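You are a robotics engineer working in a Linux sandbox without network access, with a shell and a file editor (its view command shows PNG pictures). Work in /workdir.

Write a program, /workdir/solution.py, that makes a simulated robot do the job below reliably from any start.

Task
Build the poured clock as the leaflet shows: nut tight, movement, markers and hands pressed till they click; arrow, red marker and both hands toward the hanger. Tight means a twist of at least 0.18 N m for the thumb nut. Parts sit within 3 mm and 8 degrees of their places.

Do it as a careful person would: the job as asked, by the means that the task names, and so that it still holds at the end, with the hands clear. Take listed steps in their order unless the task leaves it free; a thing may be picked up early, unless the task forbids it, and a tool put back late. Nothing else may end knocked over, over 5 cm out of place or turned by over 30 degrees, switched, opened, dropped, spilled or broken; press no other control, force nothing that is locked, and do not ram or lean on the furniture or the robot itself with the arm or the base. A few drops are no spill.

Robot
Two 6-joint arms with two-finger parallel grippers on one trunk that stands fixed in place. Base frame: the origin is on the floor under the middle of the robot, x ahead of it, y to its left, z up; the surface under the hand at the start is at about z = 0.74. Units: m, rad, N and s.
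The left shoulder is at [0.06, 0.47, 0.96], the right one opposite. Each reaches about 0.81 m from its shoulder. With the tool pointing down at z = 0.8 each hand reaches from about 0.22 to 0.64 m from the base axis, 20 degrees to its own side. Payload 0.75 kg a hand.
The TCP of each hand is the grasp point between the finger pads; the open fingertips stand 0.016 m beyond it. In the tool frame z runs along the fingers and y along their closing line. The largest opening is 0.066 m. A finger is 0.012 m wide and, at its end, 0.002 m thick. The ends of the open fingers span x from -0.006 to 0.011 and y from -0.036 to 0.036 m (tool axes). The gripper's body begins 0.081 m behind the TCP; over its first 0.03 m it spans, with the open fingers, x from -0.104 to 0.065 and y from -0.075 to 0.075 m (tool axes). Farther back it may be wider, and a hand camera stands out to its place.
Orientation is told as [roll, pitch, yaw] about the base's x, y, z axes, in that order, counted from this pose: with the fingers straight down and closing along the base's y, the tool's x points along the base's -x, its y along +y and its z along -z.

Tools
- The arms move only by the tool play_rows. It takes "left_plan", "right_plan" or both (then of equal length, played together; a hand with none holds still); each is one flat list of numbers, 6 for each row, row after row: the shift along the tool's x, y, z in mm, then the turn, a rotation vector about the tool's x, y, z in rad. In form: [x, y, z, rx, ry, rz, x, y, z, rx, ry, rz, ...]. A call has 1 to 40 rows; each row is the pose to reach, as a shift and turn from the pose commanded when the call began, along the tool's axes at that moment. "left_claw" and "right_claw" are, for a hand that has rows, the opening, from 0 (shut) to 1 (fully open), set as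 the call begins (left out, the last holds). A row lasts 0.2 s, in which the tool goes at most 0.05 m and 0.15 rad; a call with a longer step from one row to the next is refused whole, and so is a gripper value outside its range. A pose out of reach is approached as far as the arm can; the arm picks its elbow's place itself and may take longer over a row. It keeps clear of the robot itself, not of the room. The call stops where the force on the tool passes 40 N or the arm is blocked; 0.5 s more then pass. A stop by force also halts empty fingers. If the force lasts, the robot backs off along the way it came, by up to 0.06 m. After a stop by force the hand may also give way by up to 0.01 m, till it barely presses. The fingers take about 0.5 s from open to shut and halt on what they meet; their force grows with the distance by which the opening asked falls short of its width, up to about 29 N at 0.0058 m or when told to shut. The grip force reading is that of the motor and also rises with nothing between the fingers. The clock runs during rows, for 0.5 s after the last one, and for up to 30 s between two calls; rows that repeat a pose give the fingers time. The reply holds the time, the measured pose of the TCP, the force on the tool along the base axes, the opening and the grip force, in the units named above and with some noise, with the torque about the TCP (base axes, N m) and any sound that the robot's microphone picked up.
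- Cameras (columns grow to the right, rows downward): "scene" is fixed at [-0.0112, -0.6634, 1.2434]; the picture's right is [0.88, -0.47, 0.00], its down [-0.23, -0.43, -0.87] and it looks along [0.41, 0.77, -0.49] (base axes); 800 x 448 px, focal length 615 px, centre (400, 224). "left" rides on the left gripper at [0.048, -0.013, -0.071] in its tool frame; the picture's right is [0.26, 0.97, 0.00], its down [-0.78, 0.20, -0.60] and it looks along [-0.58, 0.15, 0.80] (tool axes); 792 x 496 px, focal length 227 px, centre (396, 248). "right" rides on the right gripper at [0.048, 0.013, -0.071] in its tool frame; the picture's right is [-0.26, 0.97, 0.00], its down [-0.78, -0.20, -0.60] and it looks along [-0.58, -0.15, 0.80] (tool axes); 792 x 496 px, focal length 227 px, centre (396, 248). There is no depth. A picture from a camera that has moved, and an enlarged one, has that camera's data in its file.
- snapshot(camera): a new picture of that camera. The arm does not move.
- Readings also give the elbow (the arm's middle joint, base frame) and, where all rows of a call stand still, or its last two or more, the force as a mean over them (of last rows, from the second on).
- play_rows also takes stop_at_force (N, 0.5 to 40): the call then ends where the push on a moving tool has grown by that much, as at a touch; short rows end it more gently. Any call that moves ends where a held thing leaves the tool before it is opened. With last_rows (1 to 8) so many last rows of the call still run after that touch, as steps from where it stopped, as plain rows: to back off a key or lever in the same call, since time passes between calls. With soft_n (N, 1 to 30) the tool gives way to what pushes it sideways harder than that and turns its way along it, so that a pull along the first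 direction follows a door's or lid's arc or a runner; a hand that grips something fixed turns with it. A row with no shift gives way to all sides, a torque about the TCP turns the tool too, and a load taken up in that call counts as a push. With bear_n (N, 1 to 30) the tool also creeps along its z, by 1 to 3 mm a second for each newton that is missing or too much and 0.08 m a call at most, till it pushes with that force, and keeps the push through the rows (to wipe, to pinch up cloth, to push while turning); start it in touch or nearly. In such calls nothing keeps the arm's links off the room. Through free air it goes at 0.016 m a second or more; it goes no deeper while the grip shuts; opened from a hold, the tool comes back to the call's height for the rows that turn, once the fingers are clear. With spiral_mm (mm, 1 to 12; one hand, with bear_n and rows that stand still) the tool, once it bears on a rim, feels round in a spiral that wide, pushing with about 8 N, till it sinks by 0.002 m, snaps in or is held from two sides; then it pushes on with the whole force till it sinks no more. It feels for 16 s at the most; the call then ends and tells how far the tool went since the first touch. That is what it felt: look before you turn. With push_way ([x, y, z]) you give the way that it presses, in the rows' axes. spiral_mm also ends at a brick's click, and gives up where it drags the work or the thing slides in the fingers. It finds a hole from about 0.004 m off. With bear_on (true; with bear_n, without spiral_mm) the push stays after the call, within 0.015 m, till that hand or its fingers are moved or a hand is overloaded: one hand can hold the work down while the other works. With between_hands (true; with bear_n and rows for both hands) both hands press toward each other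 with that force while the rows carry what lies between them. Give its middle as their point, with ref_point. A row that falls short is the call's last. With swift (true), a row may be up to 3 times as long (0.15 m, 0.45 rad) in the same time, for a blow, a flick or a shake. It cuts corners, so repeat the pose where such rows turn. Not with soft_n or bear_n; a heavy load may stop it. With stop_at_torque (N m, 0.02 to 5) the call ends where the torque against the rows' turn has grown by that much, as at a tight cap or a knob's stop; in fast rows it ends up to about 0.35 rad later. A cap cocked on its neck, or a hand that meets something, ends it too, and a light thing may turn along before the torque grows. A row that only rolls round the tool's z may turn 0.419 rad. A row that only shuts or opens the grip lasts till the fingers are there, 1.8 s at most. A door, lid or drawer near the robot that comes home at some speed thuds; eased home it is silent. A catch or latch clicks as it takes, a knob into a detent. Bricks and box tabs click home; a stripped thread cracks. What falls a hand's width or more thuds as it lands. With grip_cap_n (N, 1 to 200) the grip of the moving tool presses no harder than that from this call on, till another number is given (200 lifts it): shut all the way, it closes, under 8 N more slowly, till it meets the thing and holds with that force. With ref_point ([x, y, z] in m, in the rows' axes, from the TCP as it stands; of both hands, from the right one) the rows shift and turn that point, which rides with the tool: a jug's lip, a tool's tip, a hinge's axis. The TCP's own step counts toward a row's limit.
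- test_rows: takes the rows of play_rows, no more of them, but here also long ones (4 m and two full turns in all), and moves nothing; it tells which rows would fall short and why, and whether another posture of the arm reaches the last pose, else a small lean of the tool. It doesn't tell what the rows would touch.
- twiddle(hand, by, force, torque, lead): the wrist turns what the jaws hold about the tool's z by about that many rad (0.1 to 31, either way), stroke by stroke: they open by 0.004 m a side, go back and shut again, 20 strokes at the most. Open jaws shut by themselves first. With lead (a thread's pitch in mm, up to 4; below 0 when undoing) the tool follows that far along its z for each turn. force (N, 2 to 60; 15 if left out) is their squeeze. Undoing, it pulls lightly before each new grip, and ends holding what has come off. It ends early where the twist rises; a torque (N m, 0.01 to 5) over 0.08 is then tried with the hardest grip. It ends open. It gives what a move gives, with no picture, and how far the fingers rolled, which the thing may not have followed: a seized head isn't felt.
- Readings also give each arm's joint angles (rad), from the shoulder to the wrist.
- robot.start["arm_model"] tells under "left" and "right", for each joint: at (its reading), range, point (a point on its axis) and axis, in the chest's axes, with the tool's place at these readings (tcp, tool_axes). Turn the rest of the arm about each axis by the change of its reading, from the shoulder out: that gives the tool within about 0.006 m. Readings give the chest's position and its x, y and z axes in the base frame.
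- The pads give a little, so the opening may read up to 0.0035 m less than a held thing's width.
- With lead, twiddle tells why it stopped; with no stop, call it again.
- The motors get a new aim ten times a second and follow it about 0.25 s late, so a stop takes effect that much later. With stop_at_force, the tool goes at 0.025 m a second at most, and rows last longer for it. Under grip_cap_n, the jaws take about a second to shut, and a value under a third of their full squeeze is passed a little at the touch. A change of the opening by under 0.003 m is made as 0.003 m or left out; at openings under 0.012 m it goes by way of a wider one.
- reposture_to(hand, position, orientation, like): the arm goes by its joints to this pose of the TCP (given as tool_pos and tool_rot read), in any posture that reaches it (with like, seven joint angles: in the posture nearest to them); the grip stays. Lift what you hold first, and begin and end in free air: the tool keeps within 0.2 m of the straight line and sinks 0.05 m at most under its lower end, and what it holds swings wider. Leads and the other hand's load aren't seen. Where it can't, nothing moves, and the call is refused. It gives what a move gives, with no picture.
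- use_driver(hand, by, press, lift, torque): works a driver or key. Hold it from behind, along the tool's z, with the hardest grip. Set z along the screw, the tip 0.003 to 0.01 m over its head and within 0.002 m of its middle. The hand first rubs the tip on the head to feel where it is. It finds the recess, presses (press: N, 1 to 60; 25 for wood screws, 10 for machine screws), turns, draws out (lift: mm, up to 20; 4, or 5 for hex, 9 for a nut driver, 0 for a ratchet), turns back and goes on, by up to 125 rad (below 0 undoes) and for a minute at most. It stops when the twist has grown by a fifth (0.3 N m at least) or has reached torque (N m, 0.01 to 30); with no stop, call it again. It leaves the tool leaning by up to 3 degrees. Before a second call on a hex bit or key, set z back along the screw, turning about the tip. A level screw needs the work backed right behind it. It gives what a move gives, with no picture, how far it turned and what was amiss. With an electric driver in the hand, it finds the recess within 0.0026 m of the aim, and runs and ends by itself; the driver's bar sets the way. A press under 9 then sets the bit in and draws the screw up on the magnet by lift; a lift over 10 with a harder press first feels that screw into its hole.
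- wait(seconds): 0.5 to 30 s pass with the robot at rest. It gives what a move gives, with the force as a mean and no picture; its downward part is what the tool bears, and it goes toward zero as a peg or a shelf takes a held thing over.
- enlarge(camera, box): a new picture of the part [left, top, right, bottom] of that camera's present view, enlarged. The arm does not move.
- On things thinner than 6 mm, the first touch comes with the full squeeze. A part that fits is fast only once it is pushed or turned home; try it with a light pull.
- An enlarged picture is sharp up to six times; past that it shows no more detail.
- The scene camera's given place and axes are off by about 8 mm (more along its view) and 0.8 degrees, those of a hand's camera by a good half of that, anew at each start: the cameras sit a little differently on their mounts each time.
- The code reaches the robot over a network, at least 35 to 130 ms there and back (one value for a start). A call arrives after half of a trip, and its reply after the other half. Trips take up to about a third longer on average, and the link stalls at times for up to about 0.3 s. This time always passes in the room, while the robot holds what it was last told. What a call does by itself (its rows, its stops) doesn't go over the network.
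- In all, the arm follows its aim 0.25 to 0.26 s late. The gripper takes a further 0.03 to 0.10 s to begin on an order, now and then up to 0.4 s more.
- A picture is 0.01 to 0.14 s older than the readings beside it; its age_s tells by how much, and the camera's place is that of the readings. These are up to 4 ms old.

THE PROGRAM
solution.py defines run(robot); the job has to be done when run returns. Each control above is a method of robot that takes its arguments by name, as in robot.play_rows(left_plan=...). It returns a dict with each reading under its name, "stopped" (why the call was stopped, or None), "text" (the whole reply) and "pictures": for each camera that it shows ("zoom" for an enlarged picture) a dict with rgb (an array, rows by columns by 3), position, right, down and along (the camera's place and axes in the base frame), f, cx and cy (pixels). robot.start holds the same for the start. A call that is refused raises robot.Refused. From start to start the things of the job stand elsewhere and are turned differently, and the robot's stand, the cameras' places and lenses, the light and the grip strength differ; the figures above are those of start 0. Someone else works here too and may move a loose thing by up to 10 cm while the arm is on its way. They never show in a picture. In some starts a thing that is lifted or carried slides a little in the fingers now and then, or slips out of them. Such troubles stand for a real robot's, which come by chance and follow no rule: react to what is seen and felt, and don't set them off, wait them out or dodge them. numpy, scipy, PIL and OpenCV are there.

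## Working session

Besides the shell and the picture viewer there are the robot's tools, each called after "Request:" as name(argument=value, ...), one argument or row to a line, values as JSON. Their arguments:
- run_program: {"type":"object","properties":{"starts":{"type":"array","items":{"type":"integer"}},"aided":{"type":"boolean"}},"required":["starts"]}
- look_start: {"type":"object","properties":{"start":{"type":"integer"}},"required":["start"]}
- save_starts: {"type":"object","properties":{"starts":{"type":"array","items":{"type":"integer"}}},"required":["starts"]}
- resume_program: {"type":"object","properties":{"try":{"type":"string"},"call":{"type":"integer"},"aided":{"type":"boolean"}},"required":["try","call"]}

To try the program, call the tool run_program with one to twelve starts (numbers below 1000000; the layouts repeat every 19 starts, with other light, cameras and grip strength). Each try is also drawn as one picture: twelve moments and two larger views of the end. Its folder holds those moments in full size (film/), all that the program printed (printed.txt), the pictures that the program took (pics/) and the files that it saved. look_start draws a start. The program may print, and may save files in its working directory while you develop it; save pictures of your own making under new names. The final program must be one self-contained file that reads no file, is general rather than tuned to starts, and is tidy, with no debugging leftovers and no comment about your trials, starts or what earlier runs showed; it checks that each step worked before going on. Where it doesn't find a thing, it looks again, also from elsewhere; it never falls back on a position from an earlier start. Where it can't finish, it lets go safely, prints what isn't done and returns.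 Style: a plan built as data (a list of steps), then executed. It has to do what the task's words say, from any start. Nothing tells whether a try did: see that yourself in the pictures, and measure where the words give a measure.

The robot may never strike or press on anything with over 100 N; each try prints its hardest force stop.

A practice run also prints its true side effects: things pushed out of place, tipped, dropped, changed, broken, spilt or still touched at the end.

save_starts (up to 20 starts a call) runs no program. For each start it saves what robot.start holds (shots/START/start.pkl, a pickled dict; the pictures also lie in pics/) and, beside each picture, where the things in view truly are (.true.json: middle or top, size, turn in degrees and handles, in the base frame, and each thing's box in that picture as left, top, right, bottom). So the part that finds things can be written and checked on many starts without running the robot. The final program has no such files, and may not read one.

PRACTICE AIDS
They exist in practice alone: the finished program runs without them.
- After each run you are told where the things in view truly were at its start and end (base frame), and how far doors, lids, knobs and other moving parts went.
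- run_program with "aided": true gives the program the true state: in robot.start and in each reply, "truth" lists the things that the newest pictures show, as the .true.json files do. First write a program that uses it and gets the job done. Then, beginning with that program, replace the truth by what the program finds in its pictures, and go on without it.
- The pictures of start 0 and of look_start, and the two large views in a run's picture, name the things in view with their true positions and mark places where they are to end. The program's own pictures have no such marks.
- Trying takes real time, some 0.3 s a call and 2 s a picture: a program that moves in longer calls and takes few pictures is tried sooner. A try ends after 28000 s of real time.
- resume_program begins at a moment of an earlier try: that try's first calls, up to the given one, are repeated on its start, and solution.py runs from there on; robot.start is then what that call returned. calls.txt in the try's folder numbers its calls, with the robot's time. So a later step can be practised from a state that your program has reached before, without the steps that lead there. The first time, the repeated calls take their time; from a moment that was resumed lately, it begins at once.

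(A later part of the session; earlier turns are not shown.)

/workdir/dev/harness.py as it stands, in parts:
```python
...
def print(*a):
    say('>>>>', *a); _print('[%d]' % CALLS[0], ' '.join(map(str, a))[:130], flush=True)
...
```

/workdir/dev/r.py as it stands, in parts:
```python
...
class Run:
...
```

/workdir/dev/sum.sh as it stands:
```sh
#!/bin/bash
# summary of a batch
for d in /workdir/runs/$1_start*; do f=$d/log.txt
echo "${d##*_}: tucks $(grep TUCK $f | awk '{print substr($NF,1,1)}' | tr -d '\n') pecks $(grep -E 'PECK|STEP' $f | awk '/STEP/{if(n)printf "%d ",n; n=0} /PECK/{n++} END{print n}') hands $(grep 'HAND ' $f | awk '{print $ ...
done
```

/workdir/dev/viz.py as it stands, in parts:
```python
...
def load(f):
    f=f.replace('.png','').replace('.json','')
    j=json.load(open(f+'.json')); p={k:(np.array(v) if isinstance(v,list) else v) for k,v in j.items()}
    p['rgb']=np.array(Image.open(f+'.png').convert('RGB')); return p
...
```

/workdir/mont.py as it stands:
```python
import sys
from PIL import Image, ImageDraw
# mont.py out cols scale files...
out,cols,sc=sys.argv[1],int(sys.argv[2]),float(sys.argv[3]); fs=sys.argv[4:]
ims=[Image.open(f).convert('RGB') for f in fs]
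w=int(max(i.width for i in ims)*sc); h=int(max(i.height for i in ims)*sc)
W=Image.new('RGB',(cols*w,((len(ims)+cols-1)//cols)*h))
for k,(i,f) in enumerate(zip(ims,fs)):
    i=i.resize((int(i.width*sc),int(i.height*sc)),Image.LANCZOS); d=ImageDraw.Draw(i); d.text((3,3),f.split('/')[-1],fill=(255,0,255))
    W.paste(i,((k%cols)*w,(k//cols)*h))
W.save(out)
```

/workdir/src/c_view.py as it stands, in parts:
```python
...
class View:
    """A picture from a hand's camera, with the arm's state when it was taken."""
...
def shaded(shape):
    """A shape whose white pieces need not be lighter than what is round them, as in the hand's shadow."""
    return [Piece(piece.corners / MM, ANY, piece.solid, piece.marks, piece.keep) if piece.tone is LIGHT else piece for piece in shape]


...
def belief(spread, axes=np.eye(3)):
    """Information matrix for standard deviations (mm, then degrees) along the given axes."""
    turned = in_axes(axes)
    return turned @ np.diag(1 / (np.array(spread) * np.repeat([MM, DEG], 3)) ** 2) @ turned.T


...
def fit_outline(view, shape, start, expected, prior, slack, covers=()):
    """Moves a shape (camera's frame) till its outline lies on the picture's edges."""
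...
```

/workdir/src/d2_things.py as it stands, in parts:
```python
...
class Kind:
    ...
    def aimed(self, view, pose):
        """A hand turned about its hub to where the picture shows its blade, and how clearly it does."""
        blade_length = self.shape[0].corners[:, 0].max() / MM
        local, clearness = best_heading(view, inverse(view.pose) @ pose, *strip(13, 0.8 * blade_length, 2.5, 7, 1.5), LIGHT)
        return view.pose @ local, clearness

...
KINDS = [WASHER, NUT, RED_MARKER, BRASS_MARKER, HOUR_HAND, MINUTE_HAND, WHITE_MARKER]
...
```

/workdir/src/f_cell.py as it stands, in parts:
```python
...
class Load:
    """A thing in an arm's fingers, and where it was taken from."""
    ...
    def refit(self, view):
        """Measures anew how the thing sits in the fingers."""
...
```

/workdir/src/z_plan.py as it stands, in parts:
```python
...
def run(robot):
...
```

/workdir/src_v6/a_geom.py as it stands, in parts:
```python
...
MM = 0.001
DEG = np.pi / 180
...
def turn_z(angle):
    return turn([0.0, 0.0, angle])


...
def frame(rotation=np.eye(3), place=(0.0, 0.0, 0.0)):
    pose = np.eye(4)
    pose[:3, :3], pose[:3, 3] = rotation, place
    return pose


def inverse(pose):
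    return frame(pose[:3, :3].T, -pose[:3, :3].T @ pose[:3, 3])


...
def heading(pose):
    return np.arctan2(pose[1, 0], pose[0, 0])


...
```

```bash
cd /workdir && dev/sum.sh 042; cat dev/harness.py; for s in 52 58; do echo == $s; sed -n '/STEP 21/,$p' runs/042_start$s/log.txt | cut -c1-220 | head -90; done
```

```text
start52: tucks T pecks 1 1 1 1 1 2 1 1 1 2 1 1 1 1 hands -8.0(4.5) -1.0(4.5) -3.0(5.7)  pops 1 nip T f0.17 0.45 0.53;
start53: tucks T pecks 1 1 2 1 1 1 1 1 1 1 1 1 1 1 hands -2.0(4.5) -2.0(5.8)  pops 0 nip T f0.08 0.39 0.41;
start54: tucks T pecks 1 1 2 3 1 1 1 1 1 1 2 1 1 1 hands 0.0(4.5) -1.0(5.8)  pops 0 nip T f0.12 0.41 0.48;
start55: tucks T pecks 1 1 1 1 1 2 1 2 2 1 2 2 1 2 hands 1.0(4.5) 1.0(5.8)  pops 0 nip T f0.18 0.5 0.55;
start56: tucks T pecks 1 1 1 1 5 2 1 1 1 2 2 1 1 1 hands -2.0(4.5) 0.0(5.8)  pops 0 nip T f0.07 0.34 0.38;
start57: tucks T pecks 1 1 1 1 1 1 1 1 1 1 2 3 1 2 hands -1.0(4.5) -1.0(5.8)  pops 0 nip T f0.14 0.43 0.51;
start58: tucks FFT pecks 1 1 1 1 1 5 1 1 1 1 2 1 1 1 hands 19.0(4.4) 6.0(4.5) 6.0(4.5) 2.0(4.5) -1.0(5.8)  pops 2 nip T f0.09 0.41 0.46;
start59: tucks T pecks 1 1 2 1 5 1 1 1 2 1 1 1 1 1 hands 1.0(4.5) 0.0(5.8)  pops 0 nip T f0.14 0.4 0.47;
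start60: tucks T pecks 1 1 1 2 2 1 2 1 1 1 2 2 1 1 hands -1.0(4.5) -2.0(5.8)  pops 0 nip T f0.1 0.38 0.48;
start61: tucks T pecks 2 1 2 1 1 1 1 2 1 1 1 1 1 1 hands -2.0(4.5) -1.0(5.8)  pops 0 nip T f0.12 0.05 0.48;
start62: tucks T pecks 1 2 1 1 1 2 1 2 1 1 2 1 1 2 hands -2.0(4.5) 5.0(5.5) -0.0(5.8)  pops 1 nip T f0.13 0.38 0.53;
start63: tucks FFT pecks 1 1 1 3 1 1 1 3 1 2 8 2 1 2 hands 0.0(4.5) -1.0(5.8)  pops 0 nip T f0.15 0.44 0.45;

# ======================= development harness =======================
import pickle, time, os, traceback, types, glob
np.set_printoptions(precision=4, suppress=True, linewidth=170)
CALLS = [0]
LOG = []
LAST = {}
LIMIT = [1100]
_link = Cell.link
def _dev_link(self, name, **a):
    r = _link(self, name, **a); CALLS[0] += 1
    if 'left_force' in r or 'right_force' in r: LAST['reply'] = r
    if 'clock' in r: LAST['clock'] = r['clock']
    if 'truth' in r and r['truth']: LAST['truth'] = r['truth']
    LAST['cell'] = self
    if LAST.get('clock', 0) > LIMIT[0]: print('TIME LIMIT'); raise _Stop
    if r.get('heard') or r.get('stopped'): say('   !!', name, r.get('heard'), r.get('stopped'))
    if 'out of reach' in r['text']: say('   !!', [l for l in r['text'].split('\n') if 'out of reach' in l])
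    LOG.append((CALLS[0], name, a, {k: v for k, v in r.items() if k != 'pictures'}))
    return r
Cell.link = _dev_link
_print = print
_LOGF = [None]
def say(*a):
    if _LOGF[0] is None: _LOGF[0] = open('log.txt', 'w')
    _print('[%d %.0fs]' % (CALLS[0], LAST.get('clock', 0)), *a, flush=True, file=_LOGF[0])
def print(*a):
    say('>>>>', *a); _print('[%d]' % CALLS[0], ' '.join(map(str, a))[:130], flush=True)
def mm(v): return np.round(np.asarray(v) / MM, 1)
def pg(a, b):
    d = gap(a, b); return '%s mm %s deg' % (mm(d[:3]), np.round(d[3:] / DEG, 1))
def pp(p): return '%s h%.1f t%.1f' % (mm(p[:3, 3]), heading(p) / DEG, tilt(p) / DEG)
def truth(name): return [(t['centre'], t['yaw'], t['tilt'], t['foot_top_z'], t['size']) for t in LAST.get('truth', []) if name in t['name']]
class _P(pickle.Pickler):
    def persistent_id(s, o):
        if o is s.robot: return 'robot'
        if isinstance(o, types.MethodType): return 'link'
        if isinstance(o, cv2.SIFT): return 'sift'
        if isinstance(o, type) and globals().get(o.__name__) is o and o.__module__ == Cell.__module__: return 'g:' + o.__name__
        if isinstance(o, Kind): return 'k:' + o.name
class _U(pickle.Unpickler):
    def persistent_load(s, i):
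        if i == 'robot': return s.robot
        if i == 'link': return None
        if i == 'sift': return cv2.SIFT_create(1500)
        if i[:2] == 'k:': return next(k for k in KINDS if k.name == i[2:])
        return globals()[i[2:]]
def checkpoint(cell, name):
    with open('ck_%04d.pkl' % CALLS[0], 'wb') as f:
        p = _P(f); p.robot = cell.robot; p.dump((cell, CALLS[0], name))
def restore(robot, run, call, now=None):
    with open(glob.glob('/workdir/runs/%s*/ck_%04d.pkl' % (run, call))[0], 'rb') as f:
        u = _U(f); u.robot = robot; cell, CALLS[0], name = u.load()
    for arm in cell.arms:
        arm.link = cell.link
        if arm.side + '_tool_pos' in robot.start: arm.take_reading(robot.start)
    if now: CALLS[0] = now
    if now:
        for arm in cell.arms: arm.command = None
    LAST['name'] = name
    return cell
def brief(r, side='left'):
    keep = [l for l in r['text'].split('\n') if not l.startswith(('left_', 'right_', 'chest', 'clock', 'left joints', 'right joints', 'truth'))]
    return 'F%s T%s w%.1f g%.0f %s' % (r[side + '_force'], r[side + '_ft_torque'], r[side + '_width'] / MM, r[side + '_gripper_force'], ' | '.join(keep)[:400])
def overlay(view, items, name=None):
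    im = view.rgb.copy()
    for shape, local in items:
        P, N, _ = marks_of(view, shape, local)
        for u in view.pixels(apply(local, P)): cv2.circle(im, (int(u[0] * 8), int(u[1] * 8)), 7, (255, 0, 255), -1, cv2.LINE_AA, 3)
    cv2.imwrite('ov_%04d%s.jpg' % (CALLS[0], name or ''), im[..., ::-1])
_real_run = run
def run(robot):
    t = time.time()
    try: experiment(robot)
    except Exception: say(traceback.format_exc()); _print(traceback.format_exc()[-400:])
    pickle.dump(LOG, open('log.pkl', 'wb')); pickle.dump(FOLLOW, open('follow.pkl', 'wb')); print('end; sim %.0f real %.0f s' % (LAST.get('clock', 0), time.time() - t))
FOLLOW = []
_follow = Arm.follow
def _dev_follow(self, path, opening=None, free=True, pause=0):
    if self.command is None: self.anchor()
    q0, w0 = self.joints.copy(), self.wander.copy()
    r = _follow(self, path, opening, free, pause)
    if self.command is None: return r
    c = self.chain.solve(self.command, self.joints)[0]
    FOLLOW.append(dict(call=CALLS[0], side=self.side, free=free, q0=q0, path=np.array(path), q=self.joints.copy(), c=c, sag=self.sag(self.joints), lever=self.rates_at(self.joints, [0, 0, -0.2])[2], w0=w0, pause=pause))
    return r
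Arm.follow = _dev_follow

def after(owner, name):
    def deco(f):
        orig = globals()[name] if owner is None else getattr(owner, name)
        def g(*a, **k):
            r = orig(*a, **k); f(r, *a, **k); return r
        if owner is None: globals()[name] = g
        else: setattr(owner, name, g)
    return deco
def near_truth(pose, key=''):
    T = [t for t in LAST.get('truth', []) if key in t['name']]
    if not T: return ''
    t = min(T, key=lambda t: length(np.array(t['centre'][:2]) - pose[:2, 3]))
    return '| true %s %s h%.0f t%.0f z%s' % (t['name'], t['centre'][:2], wrap((t['yaw'] + 90) * DEG) / DEG, t['tilt'], t['foot_top_z'])
def F(arm):
    r = LAST['reply']; return 'F%s w%.1f' % (r[arm.side + '_force'], arm.opening / MM)
def rel(what, arm):
    load = LAST['cell'].load; seat = LAST.get('seat')
    if load and seat is not None: say('      %-8s' % what, mm(load.pose[:3, 3] - seat[:3, 3]), 'tilt %.1f h%.1f' % (tilt(load.pose) / DEG, wrap(heading(load.pose) - heading(seat)) / DEG), F(arm))
_feel = feel_in
def feel_in(load, seat, *a):
    LAST['seat'] = seat; r = _feel(load, seat, *a); say('    PECK', load.name, r); return r
after(Arm, 'line_up')(lambda r, arm, *a: rel('lined', arm))
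after(Arm, 'lower')(lambda r, arm, g, p, b: rel('lower %.0f' % (b / MM), arm))
after(Arm, 'push')(lambda r, arm, p, *f, **k: rel('push %.0f' % max(f), arm))
_refit = Load.refit
def _dev_refit(self, view):
    before = self.held
    try: s = _refit(self, view)
    except Trouble: overlay(view, [(self.shape, inverse(self.arm.mount) @ self.held)], 'bad'); raise
    say('    refit', pg(before, self.held), 'q%.2f n%d' % (s.quality, s.count)); overlay(view, [(self.shape, s.local)]); return s
Load.refit = _dev_refit
_find = Pattern.find
def _dev_find(self, view, guess, *a):
    s = _find(self, view, guess, *a); say('    dial', s and '%s | %s n%d' % (pp(s.pose), pg(guess, s.pose), s.count)); return s
Pattern.find = _dev_find
after(None, 'approach')(lambda r, arm, guess, *a: say('   located', pp(r), 'moved', mm(r[:3, 3] - guess[:3, 3]), near_truth(r)))
_take = take
def take(arm, grasp, *a, **k):
    try: _take(arm, grasp, *a, **k)
    finally: say('   take', pg(grasp, arm.tool), F(arm))
after(None, 'plan_hold')(lambda h, *a: say('   hold', h.arm.side, 'pitch %.0f first %.0f last %.0f cost %.1f' % (h.pitch / DEG, h.first / DEG, h.last / DEG, h.cost)))
after(None, 'survey')(lambda r, cell, spot, *a: say('   survey', spot, [(k.name[:8], *(int(v) for v in mm(p[:3, 3])), int(tilt(p) / DEG)) for k, p in cell.parts]))
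after(None, 'look_at_nut')(lambda r, cell, *a: say('   nut', mm(r - cell.dial[:3, 3]), 'twist', cell.left.twist))
after(None, 'nip_up')(lambda r, arm, f: say('   nip', r, 'friction', f, 'twists', [l[3]['left_ft_torque'][2] for l in LOG[-10:] if 'left_ft_torque' in l[3]]))
after(None, 'tray_edge')(lambda r, cell: say('   edge', r))
after(None, 'dial_lies_right')(lambda r, cell: say('   checked dial', r, pg(raised(cell.case, FACE), cell.dial), truth('dial'), truth('case')))
after(None, 'find_mount')(lambda r, v, n: say('   mount', pg(n, r[0]), 'q%.2f' % r[1]))
after(None, 'calibrate')(lambda r, cell, arm, *a: say('   errors', arm.side, np.round(arm.errors[:9] * 1e3, 1)))
after(None, 'fit_case')(lambda s, v, p: say('   fit_case', s and '%s q%.2f n%d' % (pp(s.pose), s.quality, s.count), s and near_truth(s.pose, 'case')))
after(None, 'fit_movement')(lambda s, v, p: say('   fit_movement', s and '%s q%.2f n%d' % (pp(s.pose), s.quality, s.count), s and near_truth(s.pose, 'movem')))
after(None, 'fit_dial')(lambda s, v, p: say('   fit_dial', s and '%s q%.2f n%d' % (pp(s.pose), s.quality, s.count), s and near_truth(s.pose, 'dial')))
after(Cell, 'recover')(lambda r, cell: say('   recovered'))
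_carry = carry_out
STOP = [None]
class _Stop(Exception): pass
def carry_out(cell, name, *a):
    names = [s[0] for s in PLAN]
    if name in names:
        k = names.index(name)
        if CALLS[0]: checkpoint(cell, k)
        if STOP[0] is not None and k >= STOP[0]: raise _Stop
        say('==== STEP', k, name); LAST['seat'] = None
    return _carry(cell, name, *a)
def go_on(cell, first, stop=None):
    STOP[0] = stop
    try:
        for step in PLAN[first:]:
            if not carry_out(cell, *step): say('FAILED'); break
        for arm in cell.arms: cell.park(arm)
    except _Stop: pass
def resume(robot, run, call, stop=None):
    cell = restore(robot, run, call); go_on(cell, LAST['name'], stop)
def full(robot, stop=None):
    STOP[0] = stop
    try: _real_run(robot)
    except _Stop: pass


def dump(tag, view, **k):
    d = dict(jpg=cv2.imencode('.jpg', view.rgb, [cv2.IMWRITE_JPEG_QUALITY, 96])[1], focal=view.focal, centre=view.centre, opening=view.opening, mount=view.arm.mount, tool=view.tool, **k)
    pickle.dump(d, open('dump_%s_%04d.pkl' % (tag, CALLS[0]), 'wb'))
_spot = spot_part
def spot_part(cell, view, kind, place, lifts=(0,)):
    r = _spot(cell, view, kind, place, lifts); seat = cell.dial @ frame(place=place)
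    q = max(fit_placed(view, shaded(kind.shape), raised(seat, l * MM), [0.8, 0.8, 3, 1, 1, 4], 2 * MM).quality for l in lifts)
    say('   spot', kind.name, None if r is None else pg(seat, r), 'q%.2f' % q, near_truth(seat, kind.name.split()[-1]))
    if kind is not NUT or r is None: dump('spot', view, dial=cell.dial, kind=kind.name, place=place)
    return r
_refit2 = Load.refit
def _dump_refit(self, view):
    if self.name != 'movement': dump('refit', view, held=self.held, taken=self.taken, kind=self.name, dial=LAST['cell'].dial)
    return _refit2(self, view)
Load.refit = _dump_refit
_press_on = press_on
def press_on(cell, arm, top, opening, *forces):
    say('    PRESS ON', arm.side, 'pitch %.0f' % (np.arccos(-arm.tool[2, 2]) / DEG), mm(top)); LAST['top'] = top
    _press_on(cell, arm, top, opening, *forces); LAST['top'] = None
def _rel2(what, arm, point):
    if LAST.get('top') is not None: say('      %-8s' % what, mm(apply(arm.tool, point) - LAST['top']), F(arm))
after(Arm, 'lower')(lambda r, arm, g, p, b: _rel2('lower', arm, p))
after(Arm, 'push')(lambda r, arm, p, *f, **k: _rel2('push %.0f' % max(f), arm, p))
after(Cell, 'choose')(lambda r, cell, name, *a: say('   chose', name, r))
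after(None, 'carry_dial')(lambda r, cell, *a, **k: say('      dial to seat', pg(raised(cell.case, FACE), cell.dial)))

DROPS = {}
_move = Arm.move
def _dev_move(self, *goals, **k):
    cell = LAST.get('cell'); load = cell and cell.load
    if load and load.arm is self and DROPS.get(load.name) and length((goals[-1] - self.tool)[:2, 3]) > 0.08:
        path = self.path_through(goals, k.get('pace', 0.04)); share = DROPS[load.name].pop(0)
        start = self.tool; far = np.array([length((self.tool_at(q) - start)[:2, 3]) for q in path])
        n = max(int(np.searchsorted(far, share * far[-1])), 1)
        self.follow(path[:n]); say('   INJECTED DROP', load.name, share, pp(load.pose))
        self.follow(path[n:n + 2] or path[-1:], opening=load.width + 0.012); self.grip(0)
        raise Trouble('injected drop')
    return _move(self, *goals, **k)
Arm.move = _dev_move
after(None, 'tip_back')(lambda r, cell, kind, pose: say('   TIPPED BACK', kind.name, pp(pose), near_truth(pose, kind.name.split()[-1])))
_tuck = tuck_in
def tuck_in(cell, corner):
    LAST['seat'] = raised(cell.case, CASE_FLOOR); r = _tuck(cell, corner); say('    TUCK', corner, r); return r
after(Arm, 'move')(lambda r, arm, *a, **k: k.get('pace') == 0.0025 and (LAST.update(seat=raised(LAST['cell'].case, CASE_FLOOR)), rel('tucked', arm)))
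_aimed = Kind.aimed
def _dev_aimed(self, view, pose):
    r = _aimed(self, view, pose); LAST['clear'] = r[1]; return r
Kind.aimed = _dev_aimed
after(None, 'way_to_twelve')(lambda r, cell, kind, p: say('   HAND', kind.name, 'amiss %.1f clear %.1f' % (r / DEG, LAST['clear'])))
== 52
[576 805s] ==== STEP 21 press on the hour hand
[576 805s]    hold right pitch 20 first 30 last 57 cost 0.9
[579 809s]    located [ 507.9 -146.2  745.2] h-1.3 t0.0 moved [ 3.8  0.7 -3.2] | true quarter marker [0.367, 0.02] h178 t0 z[0.772, 0.783]
[583 813s]    take [-0.8  0.  -0.5] mm [-0.2  0.3  0.1] deg F[-2.6, -1.6, 0.5] w16.3
[585 816s]     refit [-0.1  0.1 -1. ] mm [0.2 0.4 0.7] deg q0.90 n71
[585 816s]     dial [330.1  83.7 772.1] h26.2 t0.1 | [-0.6  0.3  0.5] mm [0.2 0.2 0.2] deg n208
[587 818s]       lined    [ 0.1  1.3 12.8] tilt 1.0 h0.2 F[2.8, 9.5, -4.2] w16.3
[588 819s]       lower 4  [-0.4 -0.5  5.5] tilt 1.4 h0.2 F[-1.8, -6.2, 2.5] w16.3
[588 819s]     PECK hour hand True
[589 822s]       push 20  [-1.  -1.7  1.9] tilt 1.8 h0.3 F[1.7, 3.3, -2.0] w15.6
[590 823s]    !! play_rows snap None
[590 823s]       push 28  [-1.6 -2.  -1.8] tilt 1.9 h-0.0 F[2.3, 6.6, -1.5] w15.6
[595 832s]     dial [330.3  84.2 769.8] h25.2 t0.4 | [ 0.2  0.5 -2.4] mm [ 0.4 -0.1 -1. ] deg n335
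[595 832s]    HAND hour hand amiss -8.0 clear 4.5
[604 841s]    take [ 0.2  0.2 -0.1] mm [-0.3 -0.2  0.2] deg F[2.6, -3.9, -0.1] w16.7
[605 842s]    !! play_rows pop None
[606 844s]    !! play_rows snap None
[606 844s] >>>> press on the hour hand: the hour hand had to be turned
[608 846s]    recovered
[610 847s]     dial [330.2  83.7 769.6] h25.0 t0.4 | [-0.  -0.5 -0.1] mm [ 0.3 -0.1 -0.2] deg n347
[610 847s]    HAND hour hand amiss -1.0 clear 4.5
[610 847s] ==== STEP 22 press on the minute hand
[610 847s]    hold right pitch 16 first 30 last 58 cost 1.4
[613 854s]    located [ 507.5 -210.9  744.9] h-1.3 t0.0 moved [ 2.  -0.3 -0.3] | true quarter marker [0.367, 0.021] h179 t0 z[0.772, 0.783]
[617 858s]    take [1.7 0.9 1.7] mm [ 0.1 -0.8  0.5] deg F[2.9, 2.0, -0.2] w12.6
[619 861s]     refit [-1.1  0.1 -1.7] mm [ 1.  -1.2  2.2] deg q0.92 n49
[619 861s]     dial [330.   83.7 771.9] h26.9 t0.1 | [-0.2  0.1  2.2] mm [-0.3  0.1  1.8] deg n225
[623 865s]       lined    [0.3 0.6 8.5] tilt 1.1 h0.0 F[5.0, 9.2, -1.7] w12.6
[624 866s]       lower 4  [-0.5 -0.1  4.4] tilt 1.1 h0.1 F[-2.3, -5.2, 2.8] w12.6
[625 867s]       push 8   [-0.3 -0.5  2.2] tilt 1.0 h0.1 F[-3.9, -7.0, 7.1] w12.6
[625 867s]     PECK minute hand True
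[626 869s]    !! play_rows snap None
[626 869s]       push 20  [-0.7 -0.3  0.5] tilt 1.3 h0.0 F[6.8, 13.8, -0.2] w12.6
[631 878s]     dial [329.6  83.4 769.7] h25.1 t0.3 | [-0.5 -0.4 -2.2] mm [ 0.3 -0.  -1.8] deg n329
[631 878s]    HAND minute hand amiss -3.0 clear 5.7
[631 878s] >>>> The clock is built.
[632 881s] >>>> end; sim 881 real 1719 s
== 58
[499 652s] ==== STEP 21 press on the hour hand
[499 652s]    hold right pitch 0 first 10 last 37 cost 0.0
[501 656s]    located [ 512.9 -260.9  745.6] h0.1 t0.0 moved [ 0.5 -0.7 -1.5] | true quarter marker [0.36, -0.091] h-180 t0 z[0.772, 0.783]
[504 658s]    take [-0.9 -1.  -0.2] mm [-0.5  0.1  0.2] deg F[-1.9, -1.5, 0.4] w16.3
[506 662s]     refit [ 0.5  0.  -0.8] mm [0.1 1.2 0.1] deg q0.62 n69
[506 662s]     dial [332.3 -20.6 772.3] h26.9 t0.1 | [-0.1  0.   0.3] mm [-0.1  0.1 -0. ] deg n216
[509 664s]       lined    [ 0.7  1.2 13.5] tilt 0.7 h-0.0 F[3.8, 10.1, -3.4] w16.3
[510 666s]       lower 4  [-0.3  0.3  5.7] tilt 0.8 h-0.0 F[-3.6, -5.4, 2.6] w16.3
[510 666s]     PECK hour hand True
[511 667s]    !! play_rows snap None
[511 667s]       push 20  [-0.6 -0.7  0.2] tilt 1.1 h-0.0 F[1.8, 0.9, -6.1] w16.3
[516 675s]     dial [331.7 -22.  772.8] h26.3 t0.2 | [-0.6 -1.4  0.5] mm [-0.2  0.1 -0.6] deg n368
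[516 675s]    HAND hour hand amiss 19.0 clear 4.4
[520 680s]    take [ 0.4  0.5 -0.2] mm [0.2 0.  0.1] deg F[-2.0, 4.8, -0.3] w16.3
[521 681s]    !! play_rows pop None
[522 683s]    !! play_rows snap None
[522 683s] >>>> press on the hour hand: the hour hand had to be turned
[524 686s]    recovered
[526 687s]     dial [332.4 -21.4 772.6] h26.0 t0.1 | [ 0.7  0.6 -0.2] mm [-0.1  0.1 -0.3] deg n365
[526 687s]    HAND hour hand amiss 6.0 clear 4.5
[530 692s]    take [-0.8  2.1 -1.8] mm [0.4 0.4 0.1] deg F[-4.0, 7.0, 0.0] w16.8
[531 693s] >>>> press on the hour hand: the hour hand had to be turned
[533 695s]    recovered
[535 696s]     dial [334.5 -21.2 772.5] h31.4 t0.2 | [ 2.1  0.2 -0.1] mm [-0.2  0.1  5.4] deg n361
[535 696s]    HAND hour hand amiss 6.0 clear 4.5
[540 702s]    take [-0.  -0.5 -1.1] mm [-0.1  0.2  0.3] deg F[0.7, -1.9, 0.6] w16.8
[541 703s]    !! play_rows pop None
[542 705s]    !! play_rows snap None
[542 705s] >>>> press on the hour hand: the hour hand had to be turned
[544 707s]    recovered
[546 708s]     dial [334.8 -21.7 772.5] h33.8 t0.2 | [ 0.3 -0.5  0. ] mm [-0.2 -0.   2.4] deg n366
[546 708s]    HAND hour hand amiss 2.0 clear 4.5
[546 708s] ==== STEP 22 press on the minute hand
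[546 708s]    hold right pitch 0 first 0 last 34 cost 0.0
[549 714s]    located [ 513.4 -326.   745.2] h0.1 t0.0 moved [ 0.5 -0.3  1.5] | true quarter marker [0.371, -0.087] h-172 t0 z[0.772, 0.783]
[553 718s]    take [ 0.2 -0.7 -0.4] mm [0.1 0.2 0.1] deg F[0.9, 0.5, -0.6] w13.0
[555 721s]     refit [-1.8 -0.1 -0.7] mm [ 0.2 -0.1  1. ] deg q0.88 n83
[555 721s]     dial [334.1 -21.8 772.2] h34.4 t0.1 | [-0.7 -0.1 -0.4] mm [0.3 0.  0.6] deg n187
[560 726s]       lined    [1.1 0.8 8.9] tilt 1.0 h0.0 F[2.2, 4.0, -1.3] w13.0
[561 727s]       lower 4  [-0.1  0.2  2.7] tilt 0.8 h0.1 F[-4.4, -4.8, 3.3] w13.0
[561 727s]     PECK minute hand True
[562 729s]    !! play_rows snap None
[562 729s]       push 20  [-0.3  0.9 -0.3] tilt 0.7 h0.0 F[3.4, 6.6, -1.1] w13.0
[567 737s]     dial [333.9 -21.6 772.6] h33.8 t0.2 | [-0.1  0.1  0.4] mm [-0.2 -0.  -0.6] deg n355
[567 737s]    HAND minute hand amiss -1.0 clear 5.8
[567 737s] >>>> The clock is built.
[568 741s] >>>> end; sim 741 real 1544 s
```

```bash
cd /workdir && cat dev/r.py; ls runs/042_start58/ | grep -E '0(49|50|51)' ; ls runs/042_start58/pics | tail -40; sed -n '499,520p' runs/042_start58/calls.txt | cut -c1-200
```

```text
# offline replay: R = Run('037_start48'); cell = R.cell(step); view = R.view(call)
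import glob, json, sys, time, re, pickle
from PIL import Image
exec(''.join(open(f).read() for f in sorted(glob.glob('/workdir/src/*.py'))))
np.set_printoptions(precision=4, suppress=True, linewidth=170)
def mm(v): return np.round(np.asarray(v) / MM, 1)
def pp(p): return '%s h%.1f t%.1f' % (mm(p[:3, 3]), heading(p) / DEG, tilt(p) / DEG)
class _U(pickle.Unpickler):
    def persistent_load(s, i):
        if i in ('robot', 'link'): return None
        if i == 'sift': return cv2.SIFT_create(1500)
        if i[:2] == 'k:': return next(k for k in KINDS if k.name == i[2:])
        return globals()[i[2:]]
class Run:
    def __init__(s, name):
        s.dir = '/workdir/runs/' + name; s.log = pickle.load(open(s.dir + '/log.pkl', 'rb')); s.text = open(s.dir + '/log.txt').read()
        pics = [p for p in sorted(glob.glob(s.dir + '/pics/*.png'), key=lambda p: int(p.split('/')[-1].split('_')[0])) if '/000_' not in p]
        calls = [l for l in s.log if l[1] in ('snapshot', 'enlarge')]
        assert len(pics) == len(calls), (len(pics), len(calls))
        s.pics = {l[0]: (p, l[2]['camera']) for l, p in zip(calls, pics)}
        s.steps = {int(k): int(n) for n, k in re.findall(r'\[(\d+) \d+s\] ==== STEP (\d+)', s.text)}
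    def cell(s, call):
        ck = max(f for f in glob.glob(s.dir + '/ck_*.pkl') if int(f[-8:-4]) < call)
        return _U(open(ck, 'rb')).load()[0]
    def view(s, call, cell=None):
        s.c = cell = cell or s.cell(call); f, side = s.pics[call]; arm = getattr(cell, side)
        arm.take_reading([l for l in s.log if l[0] < call and side + '_tool_pos' in l[3]][-1][3])
        j = json.load(open(f[:-4] + '.json')); j['rgb'] = np.array(Image.open(f).convert('RGB'))
        return View(j, arm)
def draw(view, items, name):
    im = view.rgb.copy()
    for shape, local in items:
        P, N, _ = marks_of(view, shape, local)
        for u in view.pixels(apply(local, P)): cv2.circle(im, (int(u[0] * 8), int(u[1] * 8)), 7, (255, 0, 255), -1, cv2.LINE_AA, 3)
    cv2.imwrite(name, im[..., ::-1])
ck_0499.pkl
dump_refit_0506.pkl
dump_spot_0494.pkl
ov_0050.jpg
ov_0506.jpg
473_zoom.json
473_zoom.png
481_zoom.json
481_zoom.png
486_zoom.json
486_zoom.png
494_zoom.json
494_zoom.png
501_zoom.json
501_zoom.png
506_zoom.json
506_zoom.png
513_zoom.json
513_zoom.png
522_zoom.json
522_zoom.png
530_zoom.json
530_zoom.png
535_zoom.json
535_zoom.png
543_zoom.json
543_zoom.png
550_zoom.json
550_zoom.png
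555_zoom.json
555_zoom.png
565_zoom.json
565_zoom.png
576_zoom.json
576_zoom.png
585_zoom.json
585_zoom.png
596_zoom.json
596_zoom.png
599_zoom.json
599_zoom.png
606_zoom.json
606_zoom.png
618_zoom.json
618_zoom.png
499 652.5 s play_rows
500 655.5 s play_rows
501 655.5 s enlarge
502 656.6 s play_rows
503 657.5 s play_rows
504 658.5 s play_rows
505 661.5 s play_rows
506 661.6 s enlarge
507 662.9 s play_rows
508 663.7 s play_rows
509 664.5 s play_rows
510 665.5 s play_rows
511 667.3 s play_rows
512 668.1 s play_rows
513 669.1 s play_rows
514 672.3 s play_rows
515 675.3 s play_rows
516 675.4 s enlarge
517 677.4 s play_rows
518 678.4 s play_rows
519 679.1 s play_rows
520 680.1 s play_rows
```

```bash
cd /workdir && cat > /tmp/a.py <<'E'
exec(open('/workdir/dev/r.py').read())
import subprocess
for n,cs in (('042_start58',(501,506,516,526,535,546)),('042_start52',(577,579,585,595,610,631))):
    R=Run(n); fs=[R.pics[c][0] for c in R.pics if c in cs]
    print([c for c in R.pics if c>min(cs)-3])
    subprocess.run(['python3','mont.py','pics/m_%s.png'%n[-2:],'3','0.75']+fs)
E
python3 /tmp/a.py
```

```text
[501, 506, 516, 526, 535, 546, 549, 555, 567]
[578, 585, 595, 610, 613, 619, 631]
```

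View /workdir/pics/m_58.png

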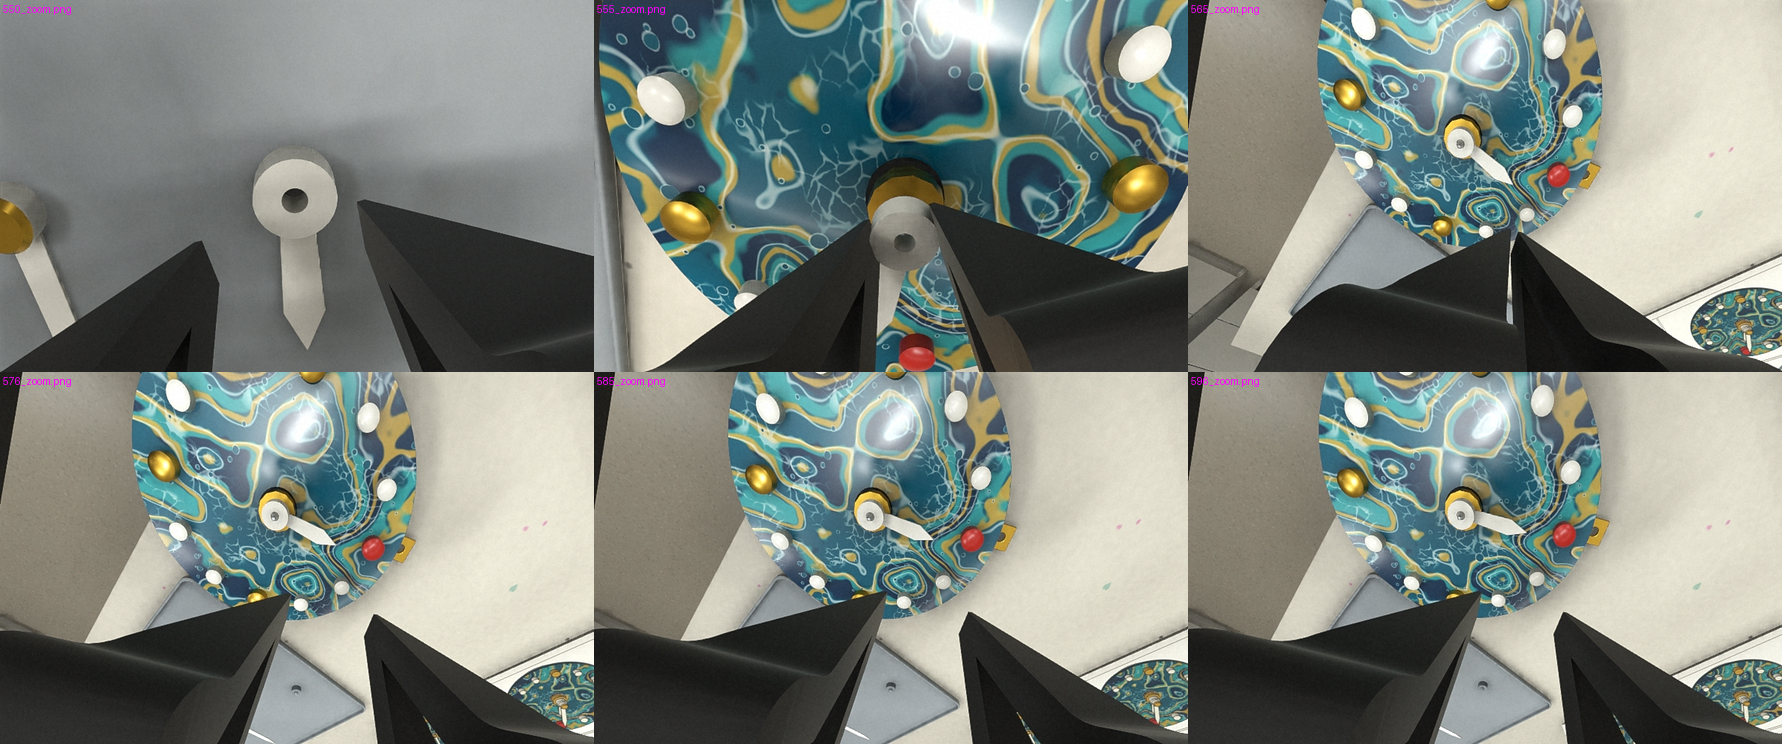

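View /workdir/runs/042_start58/ov_0506.jpg

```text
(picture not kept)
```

```bash
cd /workdir && cat > /tmp/b.py <<'E'
exec(open('/workdir/dev/r.py').read())
import types
def mkview(d):
    v = View.__new__(View); v.rgb = cv2.imdecode(d['jpg'], 1); v.image = cv2.GaussianBlur(v.rgb.astype(np.float32), (0, 0), 0.7)
    v.focal, v.centre, v.opening, v.size = d['focal'], d['centre'], d['opening'], np.array(v.rgb.shape[1::-1])
    v.arm = types.SimpleNamespace(mount=d['mount'], tool_at=lambda j: d['tool'], opening=d['opening'], tool=d['tool']); v.joints = None
    return v
def hands():
    for run in sorted(glob.glob('/workdir/runs/042_*') + glob.glob('/workdir/runs/037_*')):
        text = open(run + '/log.txt').read()
        am = [(int(c), float(a)) for c, a in re.findall(r'\[(\d+) \d+s\]\s+HAND \w+ hand amiss ([-0-9.]+)', text)]
        for f in sorted(glob.glob(run + '/dump_refit_*.pkl')):
            d = pickle.load(open(f, 'rb'))
            if 'hand' in d['kind']:
                c = int(f[-8:-4]); nxt = [a for k, a in am if k > c]
                yield run[-11:], c, d, (nxt[0] if nxt else None)
if __name__ == '__main__':
  for run, c, d, amiss in hands():
    kind = next(k for k in KINDS if k.name == d['kind']); v = mkview(d)
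    L = Load.__new__(Load); L.arm, L.name, L.shape, L.held, L.taken, L.width = v.arm, kind.name, shaded(kind.shape), d['held'], d['taken'], d['opening']
    try: s = L.refit(v)
    except Trouble: print(run, c, 'bad'); continue
    old = L.held; camera = inverse(v.arm.mount)
    slid = belief([4, 1, 4, 2, 12, 10], camera[:3, :3])
    out = []
    for a in (-24, -16, -8, 0, 8, 16, 24):
        st = camera @ old @ frame(turn_z(a * DEG))
        t = fit_outline(v, L.shape, st, camera @ d['taken'] @ frame(turn_z(a * DEG)), slid, 2 * MM)
        out.append('%5.1f:%.2f' % (heading(inverse(old) @ t.in_hand) / DEG, t.quality))
    aim, clear = kind.aimed(v, s.pose)
    print(run, c, kind.name[:4], 'amiss', amiss, 'q%.2f' % s.quality, ' '.join(out), '| aimed %.0f %.1f' % (heading(inverse(s.pose) @ aim) / DEG, clear))
E
python3 /tmp/b.py
```

```text
037_start40 890 hour amiss None q0.89 -24.7:0.86 -15.1:0.83  -7.2:0.70   0.0:0.89   7.9:0.73  17.3:0.64  23.0:0.63 | aimed 1 2.2
037_start40 914 minu amiss None q0.86 -23.1:0.80 -14.7:0.82 -10.5:0.75   0.1:0.85   6.2:0.62  15.7:0.49  22.7:0.49 | aimed -127 2.6
037_start41 702 hour amiss None q0.91 -22.1:0.91 -14.5:0.91  -5.6:0.81   0.0:0.91   8.1:0.80  17.0:0.73  24.3:0.64 | aimed 3 1.6
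037_start41 718 minu amiss None q0.78 -25.0:0.82 -16.1:0.80  -7.7:0.76   0.1:0.79   4.9:0.78  15.6:0.73  25.1:0.58 | aimed -118 2.3
037_start42 612 hour amiss None q0.90 -22.6:0.87 -14.9:0.83  -6.3:0.77   0.0:0.90   8.3:0.71  16.0:0.63  23.6:0.63 | aimed 2 2.3
037_start42 629 minu amiss None q0.85 -24.4:0.49 -16.6:0.51  -7.8:0.59   0.2:0.90   6.6:0.85  15.3:0.85  23.7:0.83 | aimed -167 3.0
037_start43 568 hour amiss None q0.95 -22.2:0.96 -13.9:0.93  -8.0:0.83   0.0:0.95   7.9:0.84  16.7:0.67  23.4:0.79 | aimed -119 2.5
037_start43 584 minu amiss None q0.77 -23.7:0.78 -14.9:0.76  -8.9:0.67  -0.1:0.79   8.2:0.61  15.1:0.51  23.8:0.51 | aimed -118 2.8
037_start45 521 hour amiss None q0.87 -25.1:0.84 -17.4:0.77  -7.7:0.69  -0.0:0.87  10.2:0.61  15.1:0.63  23.8:0.62 | aimed 2 2.1
037_start45 537 minu amiss None q0.92 -26.4:0.56 -17.0:0.61  -9.0:0.68   0.1:0.92  10.2:1.00  17.2:0.98  25.2:0.98 | aimed -152 1.9
037_start46 609 hour amiss None q0.82 -23.9:0.65 -17.2:0.63  -8.4:0.69  -0.1:0.79   5.1:0.76  13.2:0.85  20.9:0.88 | aimed 142 1.7
037_start46 621 hour amiss None q0.85 -23.3:0.79 -15.0:0.79  -8.3:0.78   4.9:0.96   5.0:0.95  18.9:0.96  26.8:0.93 | aimed 145 2.1
037_start46 633 hour amiss None q0.80 -26.1:0.77 -15.8:0.72  -5.5:0.77   2.3:0.95   8.5:0.88  16.3:0.97  24.6:0.97 | aimed -175 1.7
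037_start46 637 hour amiss None q0.95 -27.2:0.75 -18.9:0.71 -10.5:0.72  -0.0:0.95   5.1:0.89  13.4:0.99  21.3:0.97 | aimed 100 2.0
037_start46 643 hour amiss None q0.97 -26.9:0.71 -18.9:0.73 -10.7:0.71  -0.0:0.97   5.0:0.88  13.3:0.96  21.0:0.99 | aimed 104 1.9
037_start46 646 hour amiss None q0.99 -26.6:0.71 -18.8:0.72 -10.7:0.73   0.0:0.99   5.4:0.90  13.6:0.97  21.3:0.99 | aimed -180 2.0
037_start46 654 hour amiss None q0.77 -24.6:0.58 -15.8:0.57  -8.4:0.60  -0.0:0.77   7.3:0.74  15.9:0.78  23.9:0.72 | aimed -175 1.8
037_start46 697 minu amiss None q0.84 -24.2:0.57 -15.7:0.51  -8.8:0.43   0.0:0.83  10.1:0.55  18.0:0.67  32.2:0.74 | aimed 1 3.7
037_start47 536 hour amiss None q0.96 -24.4:0.87 -14.3:0.80  -7.7:0.76   0.0:0.96   8.7:0.65  15.6:0.70  24.9:0.75 | aimed 1 2.6
037_start47 552 minu amiss None q0.92 -23.5:0.83 -15.3:0.82  -6.8:0.75  -0.0:0.90   7.4:0.70  17.0:0.49  24.9:0.55 | aimed -121 2.2
037_start48 560 hour amiss None q0.62 -25.1:0.75 -15.7:0.67  -8.5:0.61   0.7:0.58   8.2:0.64  15.7:0.66  25.4:0.79 | aimed -152 4.4
037_start48 602 minu amiss None q0.77 -24.5:0.59 -15.1:0.74  -9.5:0.72   0.1:0.83   5.6:0.81  15.2:0.78  25.3:0.76 | aimed -169 2.7
037_start49 581 hour amiss None q0.84 -23.9:0.84 -21.4:0.80  -9.7:0.68  -0.0:0.84   8.1:0.62  17.9:0.65  24.1:0.71 | aimed 2 2.5
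037_start49 588 hour amiss None q0.82 -24.1:0.82 -19.3:0.72  -3.8:0.64   0.0:0.85   8.8:0.60  16.0:0.61  23.4:0.64 | aimed 3 2.5
037_start49 591 hour amiss None q0.82 -25.5:0.81 -18.8:0.74  -5.8:0.67   0.0:0.83   8.2:0.60  16.9:0.59  23.8:0.69 | aimed 3 2.6
037_start49 604 minu amiss None q0.80 -26.7:0.73 -16.4:0.55  -8.5:0.43  -0.1:0.79  10.9:0.57  16.7:0.66  27.4:0.76 | aimed -1 3.8
037_start50 504 hour amiss None q0.90 -21.3:0.78 -18.8:0.76  -9.9:0.69   0.0:0.90   8.6:0.64  15.7:0.62  22.7:0.68 | aimed 1 3.3
037_start50 521 minu amiss None q0.90 -24.6:0.57 -16.8:0.58  -5.2:0.94   0.6:0.92   8.6:0.88  17.1:0.82  29.0:0.87 | aimed 169 2.5
037_start51 613 hour amiss None q0.86 -23.6:0.80 -17.3:0.74  -6.2:0.65   0.0:0.86   7.1:0.60  18.5:0.80  24.1:0.80 | aimed 1 3.9
037_start51 619 hour amiss None q0.87 -25.3:0.72 -17.4:0.65  -8.5:0.59   0.0:0.87   8.3:0.56  13.1:0.65  25.0:0.77 | aimed 1 3.7
037_start51 636 minu amiss None q0.46 -25.3:0.68 -16.7:0.64  -5.5:0.88   0.1:0.46   9.5:0.55  15.1:0.77  25.2:0.76 | aimed -5 5.0
037_start51 646 bad
037_start51 653 minu amiss None q0.88 -25.3:0.78 -17.2:0.73  -9.9:0.55   0.0:0.87   8.8:0.43  17.2:0.64  23.5:0.69 | aimed 1 3.1
042_start52 585 hour amiss -8.0 q0.87 -24.5:0.85 -16.1:0.88  -7.8:0.82   0.0:0.86   7.3:0.76  15.0:0.66  23.1:0.65 | aimed -94 1.5
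042_start52 619 minu amiss -3.0 q0.85 -19.0:0.88 -11.8:0.86  -0.4:0.85  -0.5:0.87   7.4:0.82  13.8:0.72  23.4:0.54 | aimed -110 1.5
042_start53 535 hour amiss -2.0 q0.92 -23.0:0.91 -15.9:0.86  -9.7:0.78  -0.0:0.92   8.2:0.67  16.2:0.69  24.0:0.68 | aimed -0 2.2
042_start53 556 minu amiss -2.0 q0.81 -19.6:0.68  -7.5:0.71   0.0:0.83   0.0:0.80   7.7:0.57  15.3:0.46  22.1:0.55 | aimed -121 2.3
042_start54 519 hour amiss 0.0 q0.96 -24.7:0.82 -15.2:0.69  -8.1:0.66   0.0:0.96   6.8:0.67  15.9:0.74  23.8:0.84 | aimed -0 3.6
042_start54 538 minu amiss -1.0 q0.80 -24.0:0.65 -17.2:0.57 -10.3:0.46   0.0:0.82   8.8:0.46  15.4:0.62  27.9:0.76 | aimed -0 4.4
042_start55 510 hour amiss 1.0 q0.96 -24.2:0.79 -19.1:0.80  -9.2:0.64   0.0:0.95   7.5:0.68  16.7:0.68  24.1:0.82 | aimed -0 3.2
042_start55 528 minu amiss 1.0 q0.78 -24.6:0.75 -18.1:0.66 -10.0:0.54  -0.0:0.76   8.8:0.41  16.0:0.56  24.7:0.67 | aimed -0 4.6
042_start55 541 minu amiss 1.0 q0.85 -26.0:0.75 -17.6:0.68 -11.0:0.56  -0.0:0.84   8.2:0.43  18.4:0.62  24.4:0.68 | aimed -0 2.8
042_start56 587 hour amiss -2.0 q0.88 -22.5:0.81 -15.2:0.73  -6.3:0.65   0.0:0.88   8.6:0.61  15.2:0.60  25.4:0.69 | aimed -137 2.6
042_start56 607 minu amiss 0.0 q0.81 -23.5:0.81 -15.5:0.67  -9.9:0.59  -0.0:0.80   9.0:0.50  17.4:0.64  24.4:0.71 | aimed -0 3.3
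042_start57 574 hour amiss -1.0 q0.94 -22.8:0.78 -18.6:0.75  -9.3:0.68   0.0:0.94   8.5:0.67  16.0:0.64  24.6:0.78 | aimed 1 3.2
042_start57 594 minu amiss -1.0 q0.80 -30.1:0.78 -16.0:0.60  -9.7:0.59  -0.0:0.80   7.5:0.47  16.0:0.50  25.7:0.64 | aimed 0 3.7
042_start57 604 minu amiss -1.0 q0.90 -23.6:0.78 -15.9:0.71 -10.3:0.64  -0.0:0.88   8.7:0.50  17.0:0.58  23.6:0.70 | aimed -133 2.6
042_start58 506 hour amiss 19.0 q0.62 -19.3:0.90 -19.3:0.90  -7.6:0.56  -0.0:0.64   8.0:0.67  15.8:0.66  24.1:0.75 | aimed -18 1.9
042_start58 555 minu amiss -1.0 q0.89 -26.0:0.76 -16.5:0.54  -9.9:0.55   0.0:0.88   7.5:0.59  18.1:0.67  24.8:0.77 | aimed 0 4.3
042_start59 548 hour amiss 1.0 q0.94 -24.7:0.85 -18.9:0.79  -8.3:0.73   0.0:0.94   8.1:0.64  17.6:0.70  24.9:0.83 | aimed 3 2.7
042_start59 568 minu amiss 0.0 q0.78 -25.9:0.91 -15.9:0.80 -10.6:0.68   0.0:0.72  10.2:0.55  16.4:0.70  24.0:0.84 | aimed -1 3.3
042_start60 533 hour amiss -1.0 q0.94 -25.4:0.94 -18.3:0.87 -10.4:0.78   0.0:0.94   8.2:0.69  14.8:0.72  23.1:0.77 | aimed -0 2.3
042_start60 551 minu amiss -2.0 q0.84 -21.8:0.80 -14.3:0.78  -4.8:0.69  -0.1:0.84   6.5:0.62  16.1:0.53  24.9:0.67 | aimed -0 2.7
042_start61 541 hour amiss -2.0 q0.96 -23.4:0.92 -16.3:0.90  -7.3:0.79  -0.0:0.95   6.6:0.71  16.9:0.68  24.2:0.71 | aimed 1 2.3
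042_start61 564 minu amiss -1.0 q0.89 -21.4:0.88 -13.5:0.82  -7.8:0.73  -0.1:0.89   7.1:0.62  15.3:0.55  23.0:0.57 | aimed 0 2.6
042_start62 528 hour amiss -2.0 q0.93 -26.6:0.94 -18.8:0.89  -9.5:0.79  -0.0:0.93   6.8:0.80  17.6:0.68  24.2:0.71 | aimed 2 2.1
042_start62 548 minu amiss 5.0 q0.79 -24.4:0.59 -16.4:0.69  -9.2:0.83  -0.8:0.79   7.1:0.79  19.2:0.76  25.3:0.77 | aimed -38 2.2
042_start62 554 minu amiss 5.0 q0.85 -24.0:0.60 -15.5:0.69  -6.4:0.84   3.3:0.84   7.1:0.83  16.3:0.82  25.2:0.83 | aimed -130 1.9
042_start63 580 hour amiss 0.0 q0.88 -24.8:0.75 -18.9:0.70  -7.9:0.61  -0.0:0.87   7.7:0.60  18.6:0.67  24.6:0.80 | aimed -1 2.5
042_start63 600 minu amiss -1.0 q0.86 -24.1:0.74 -16.4:0.62  -8.7:0.54   0.1:0.86   7.3:0.47  15.7:0.62  25.4:0.67 | aimed 1 4.7
042_start63 609 minu amiss -1.0 q0.75 -23.5:0.71 -16.4:0.64 -10.2:0.55   0.0:0.76   8.5:0.41  16.7:0.62  24.1:0.71 | aimed 0 3.2
```

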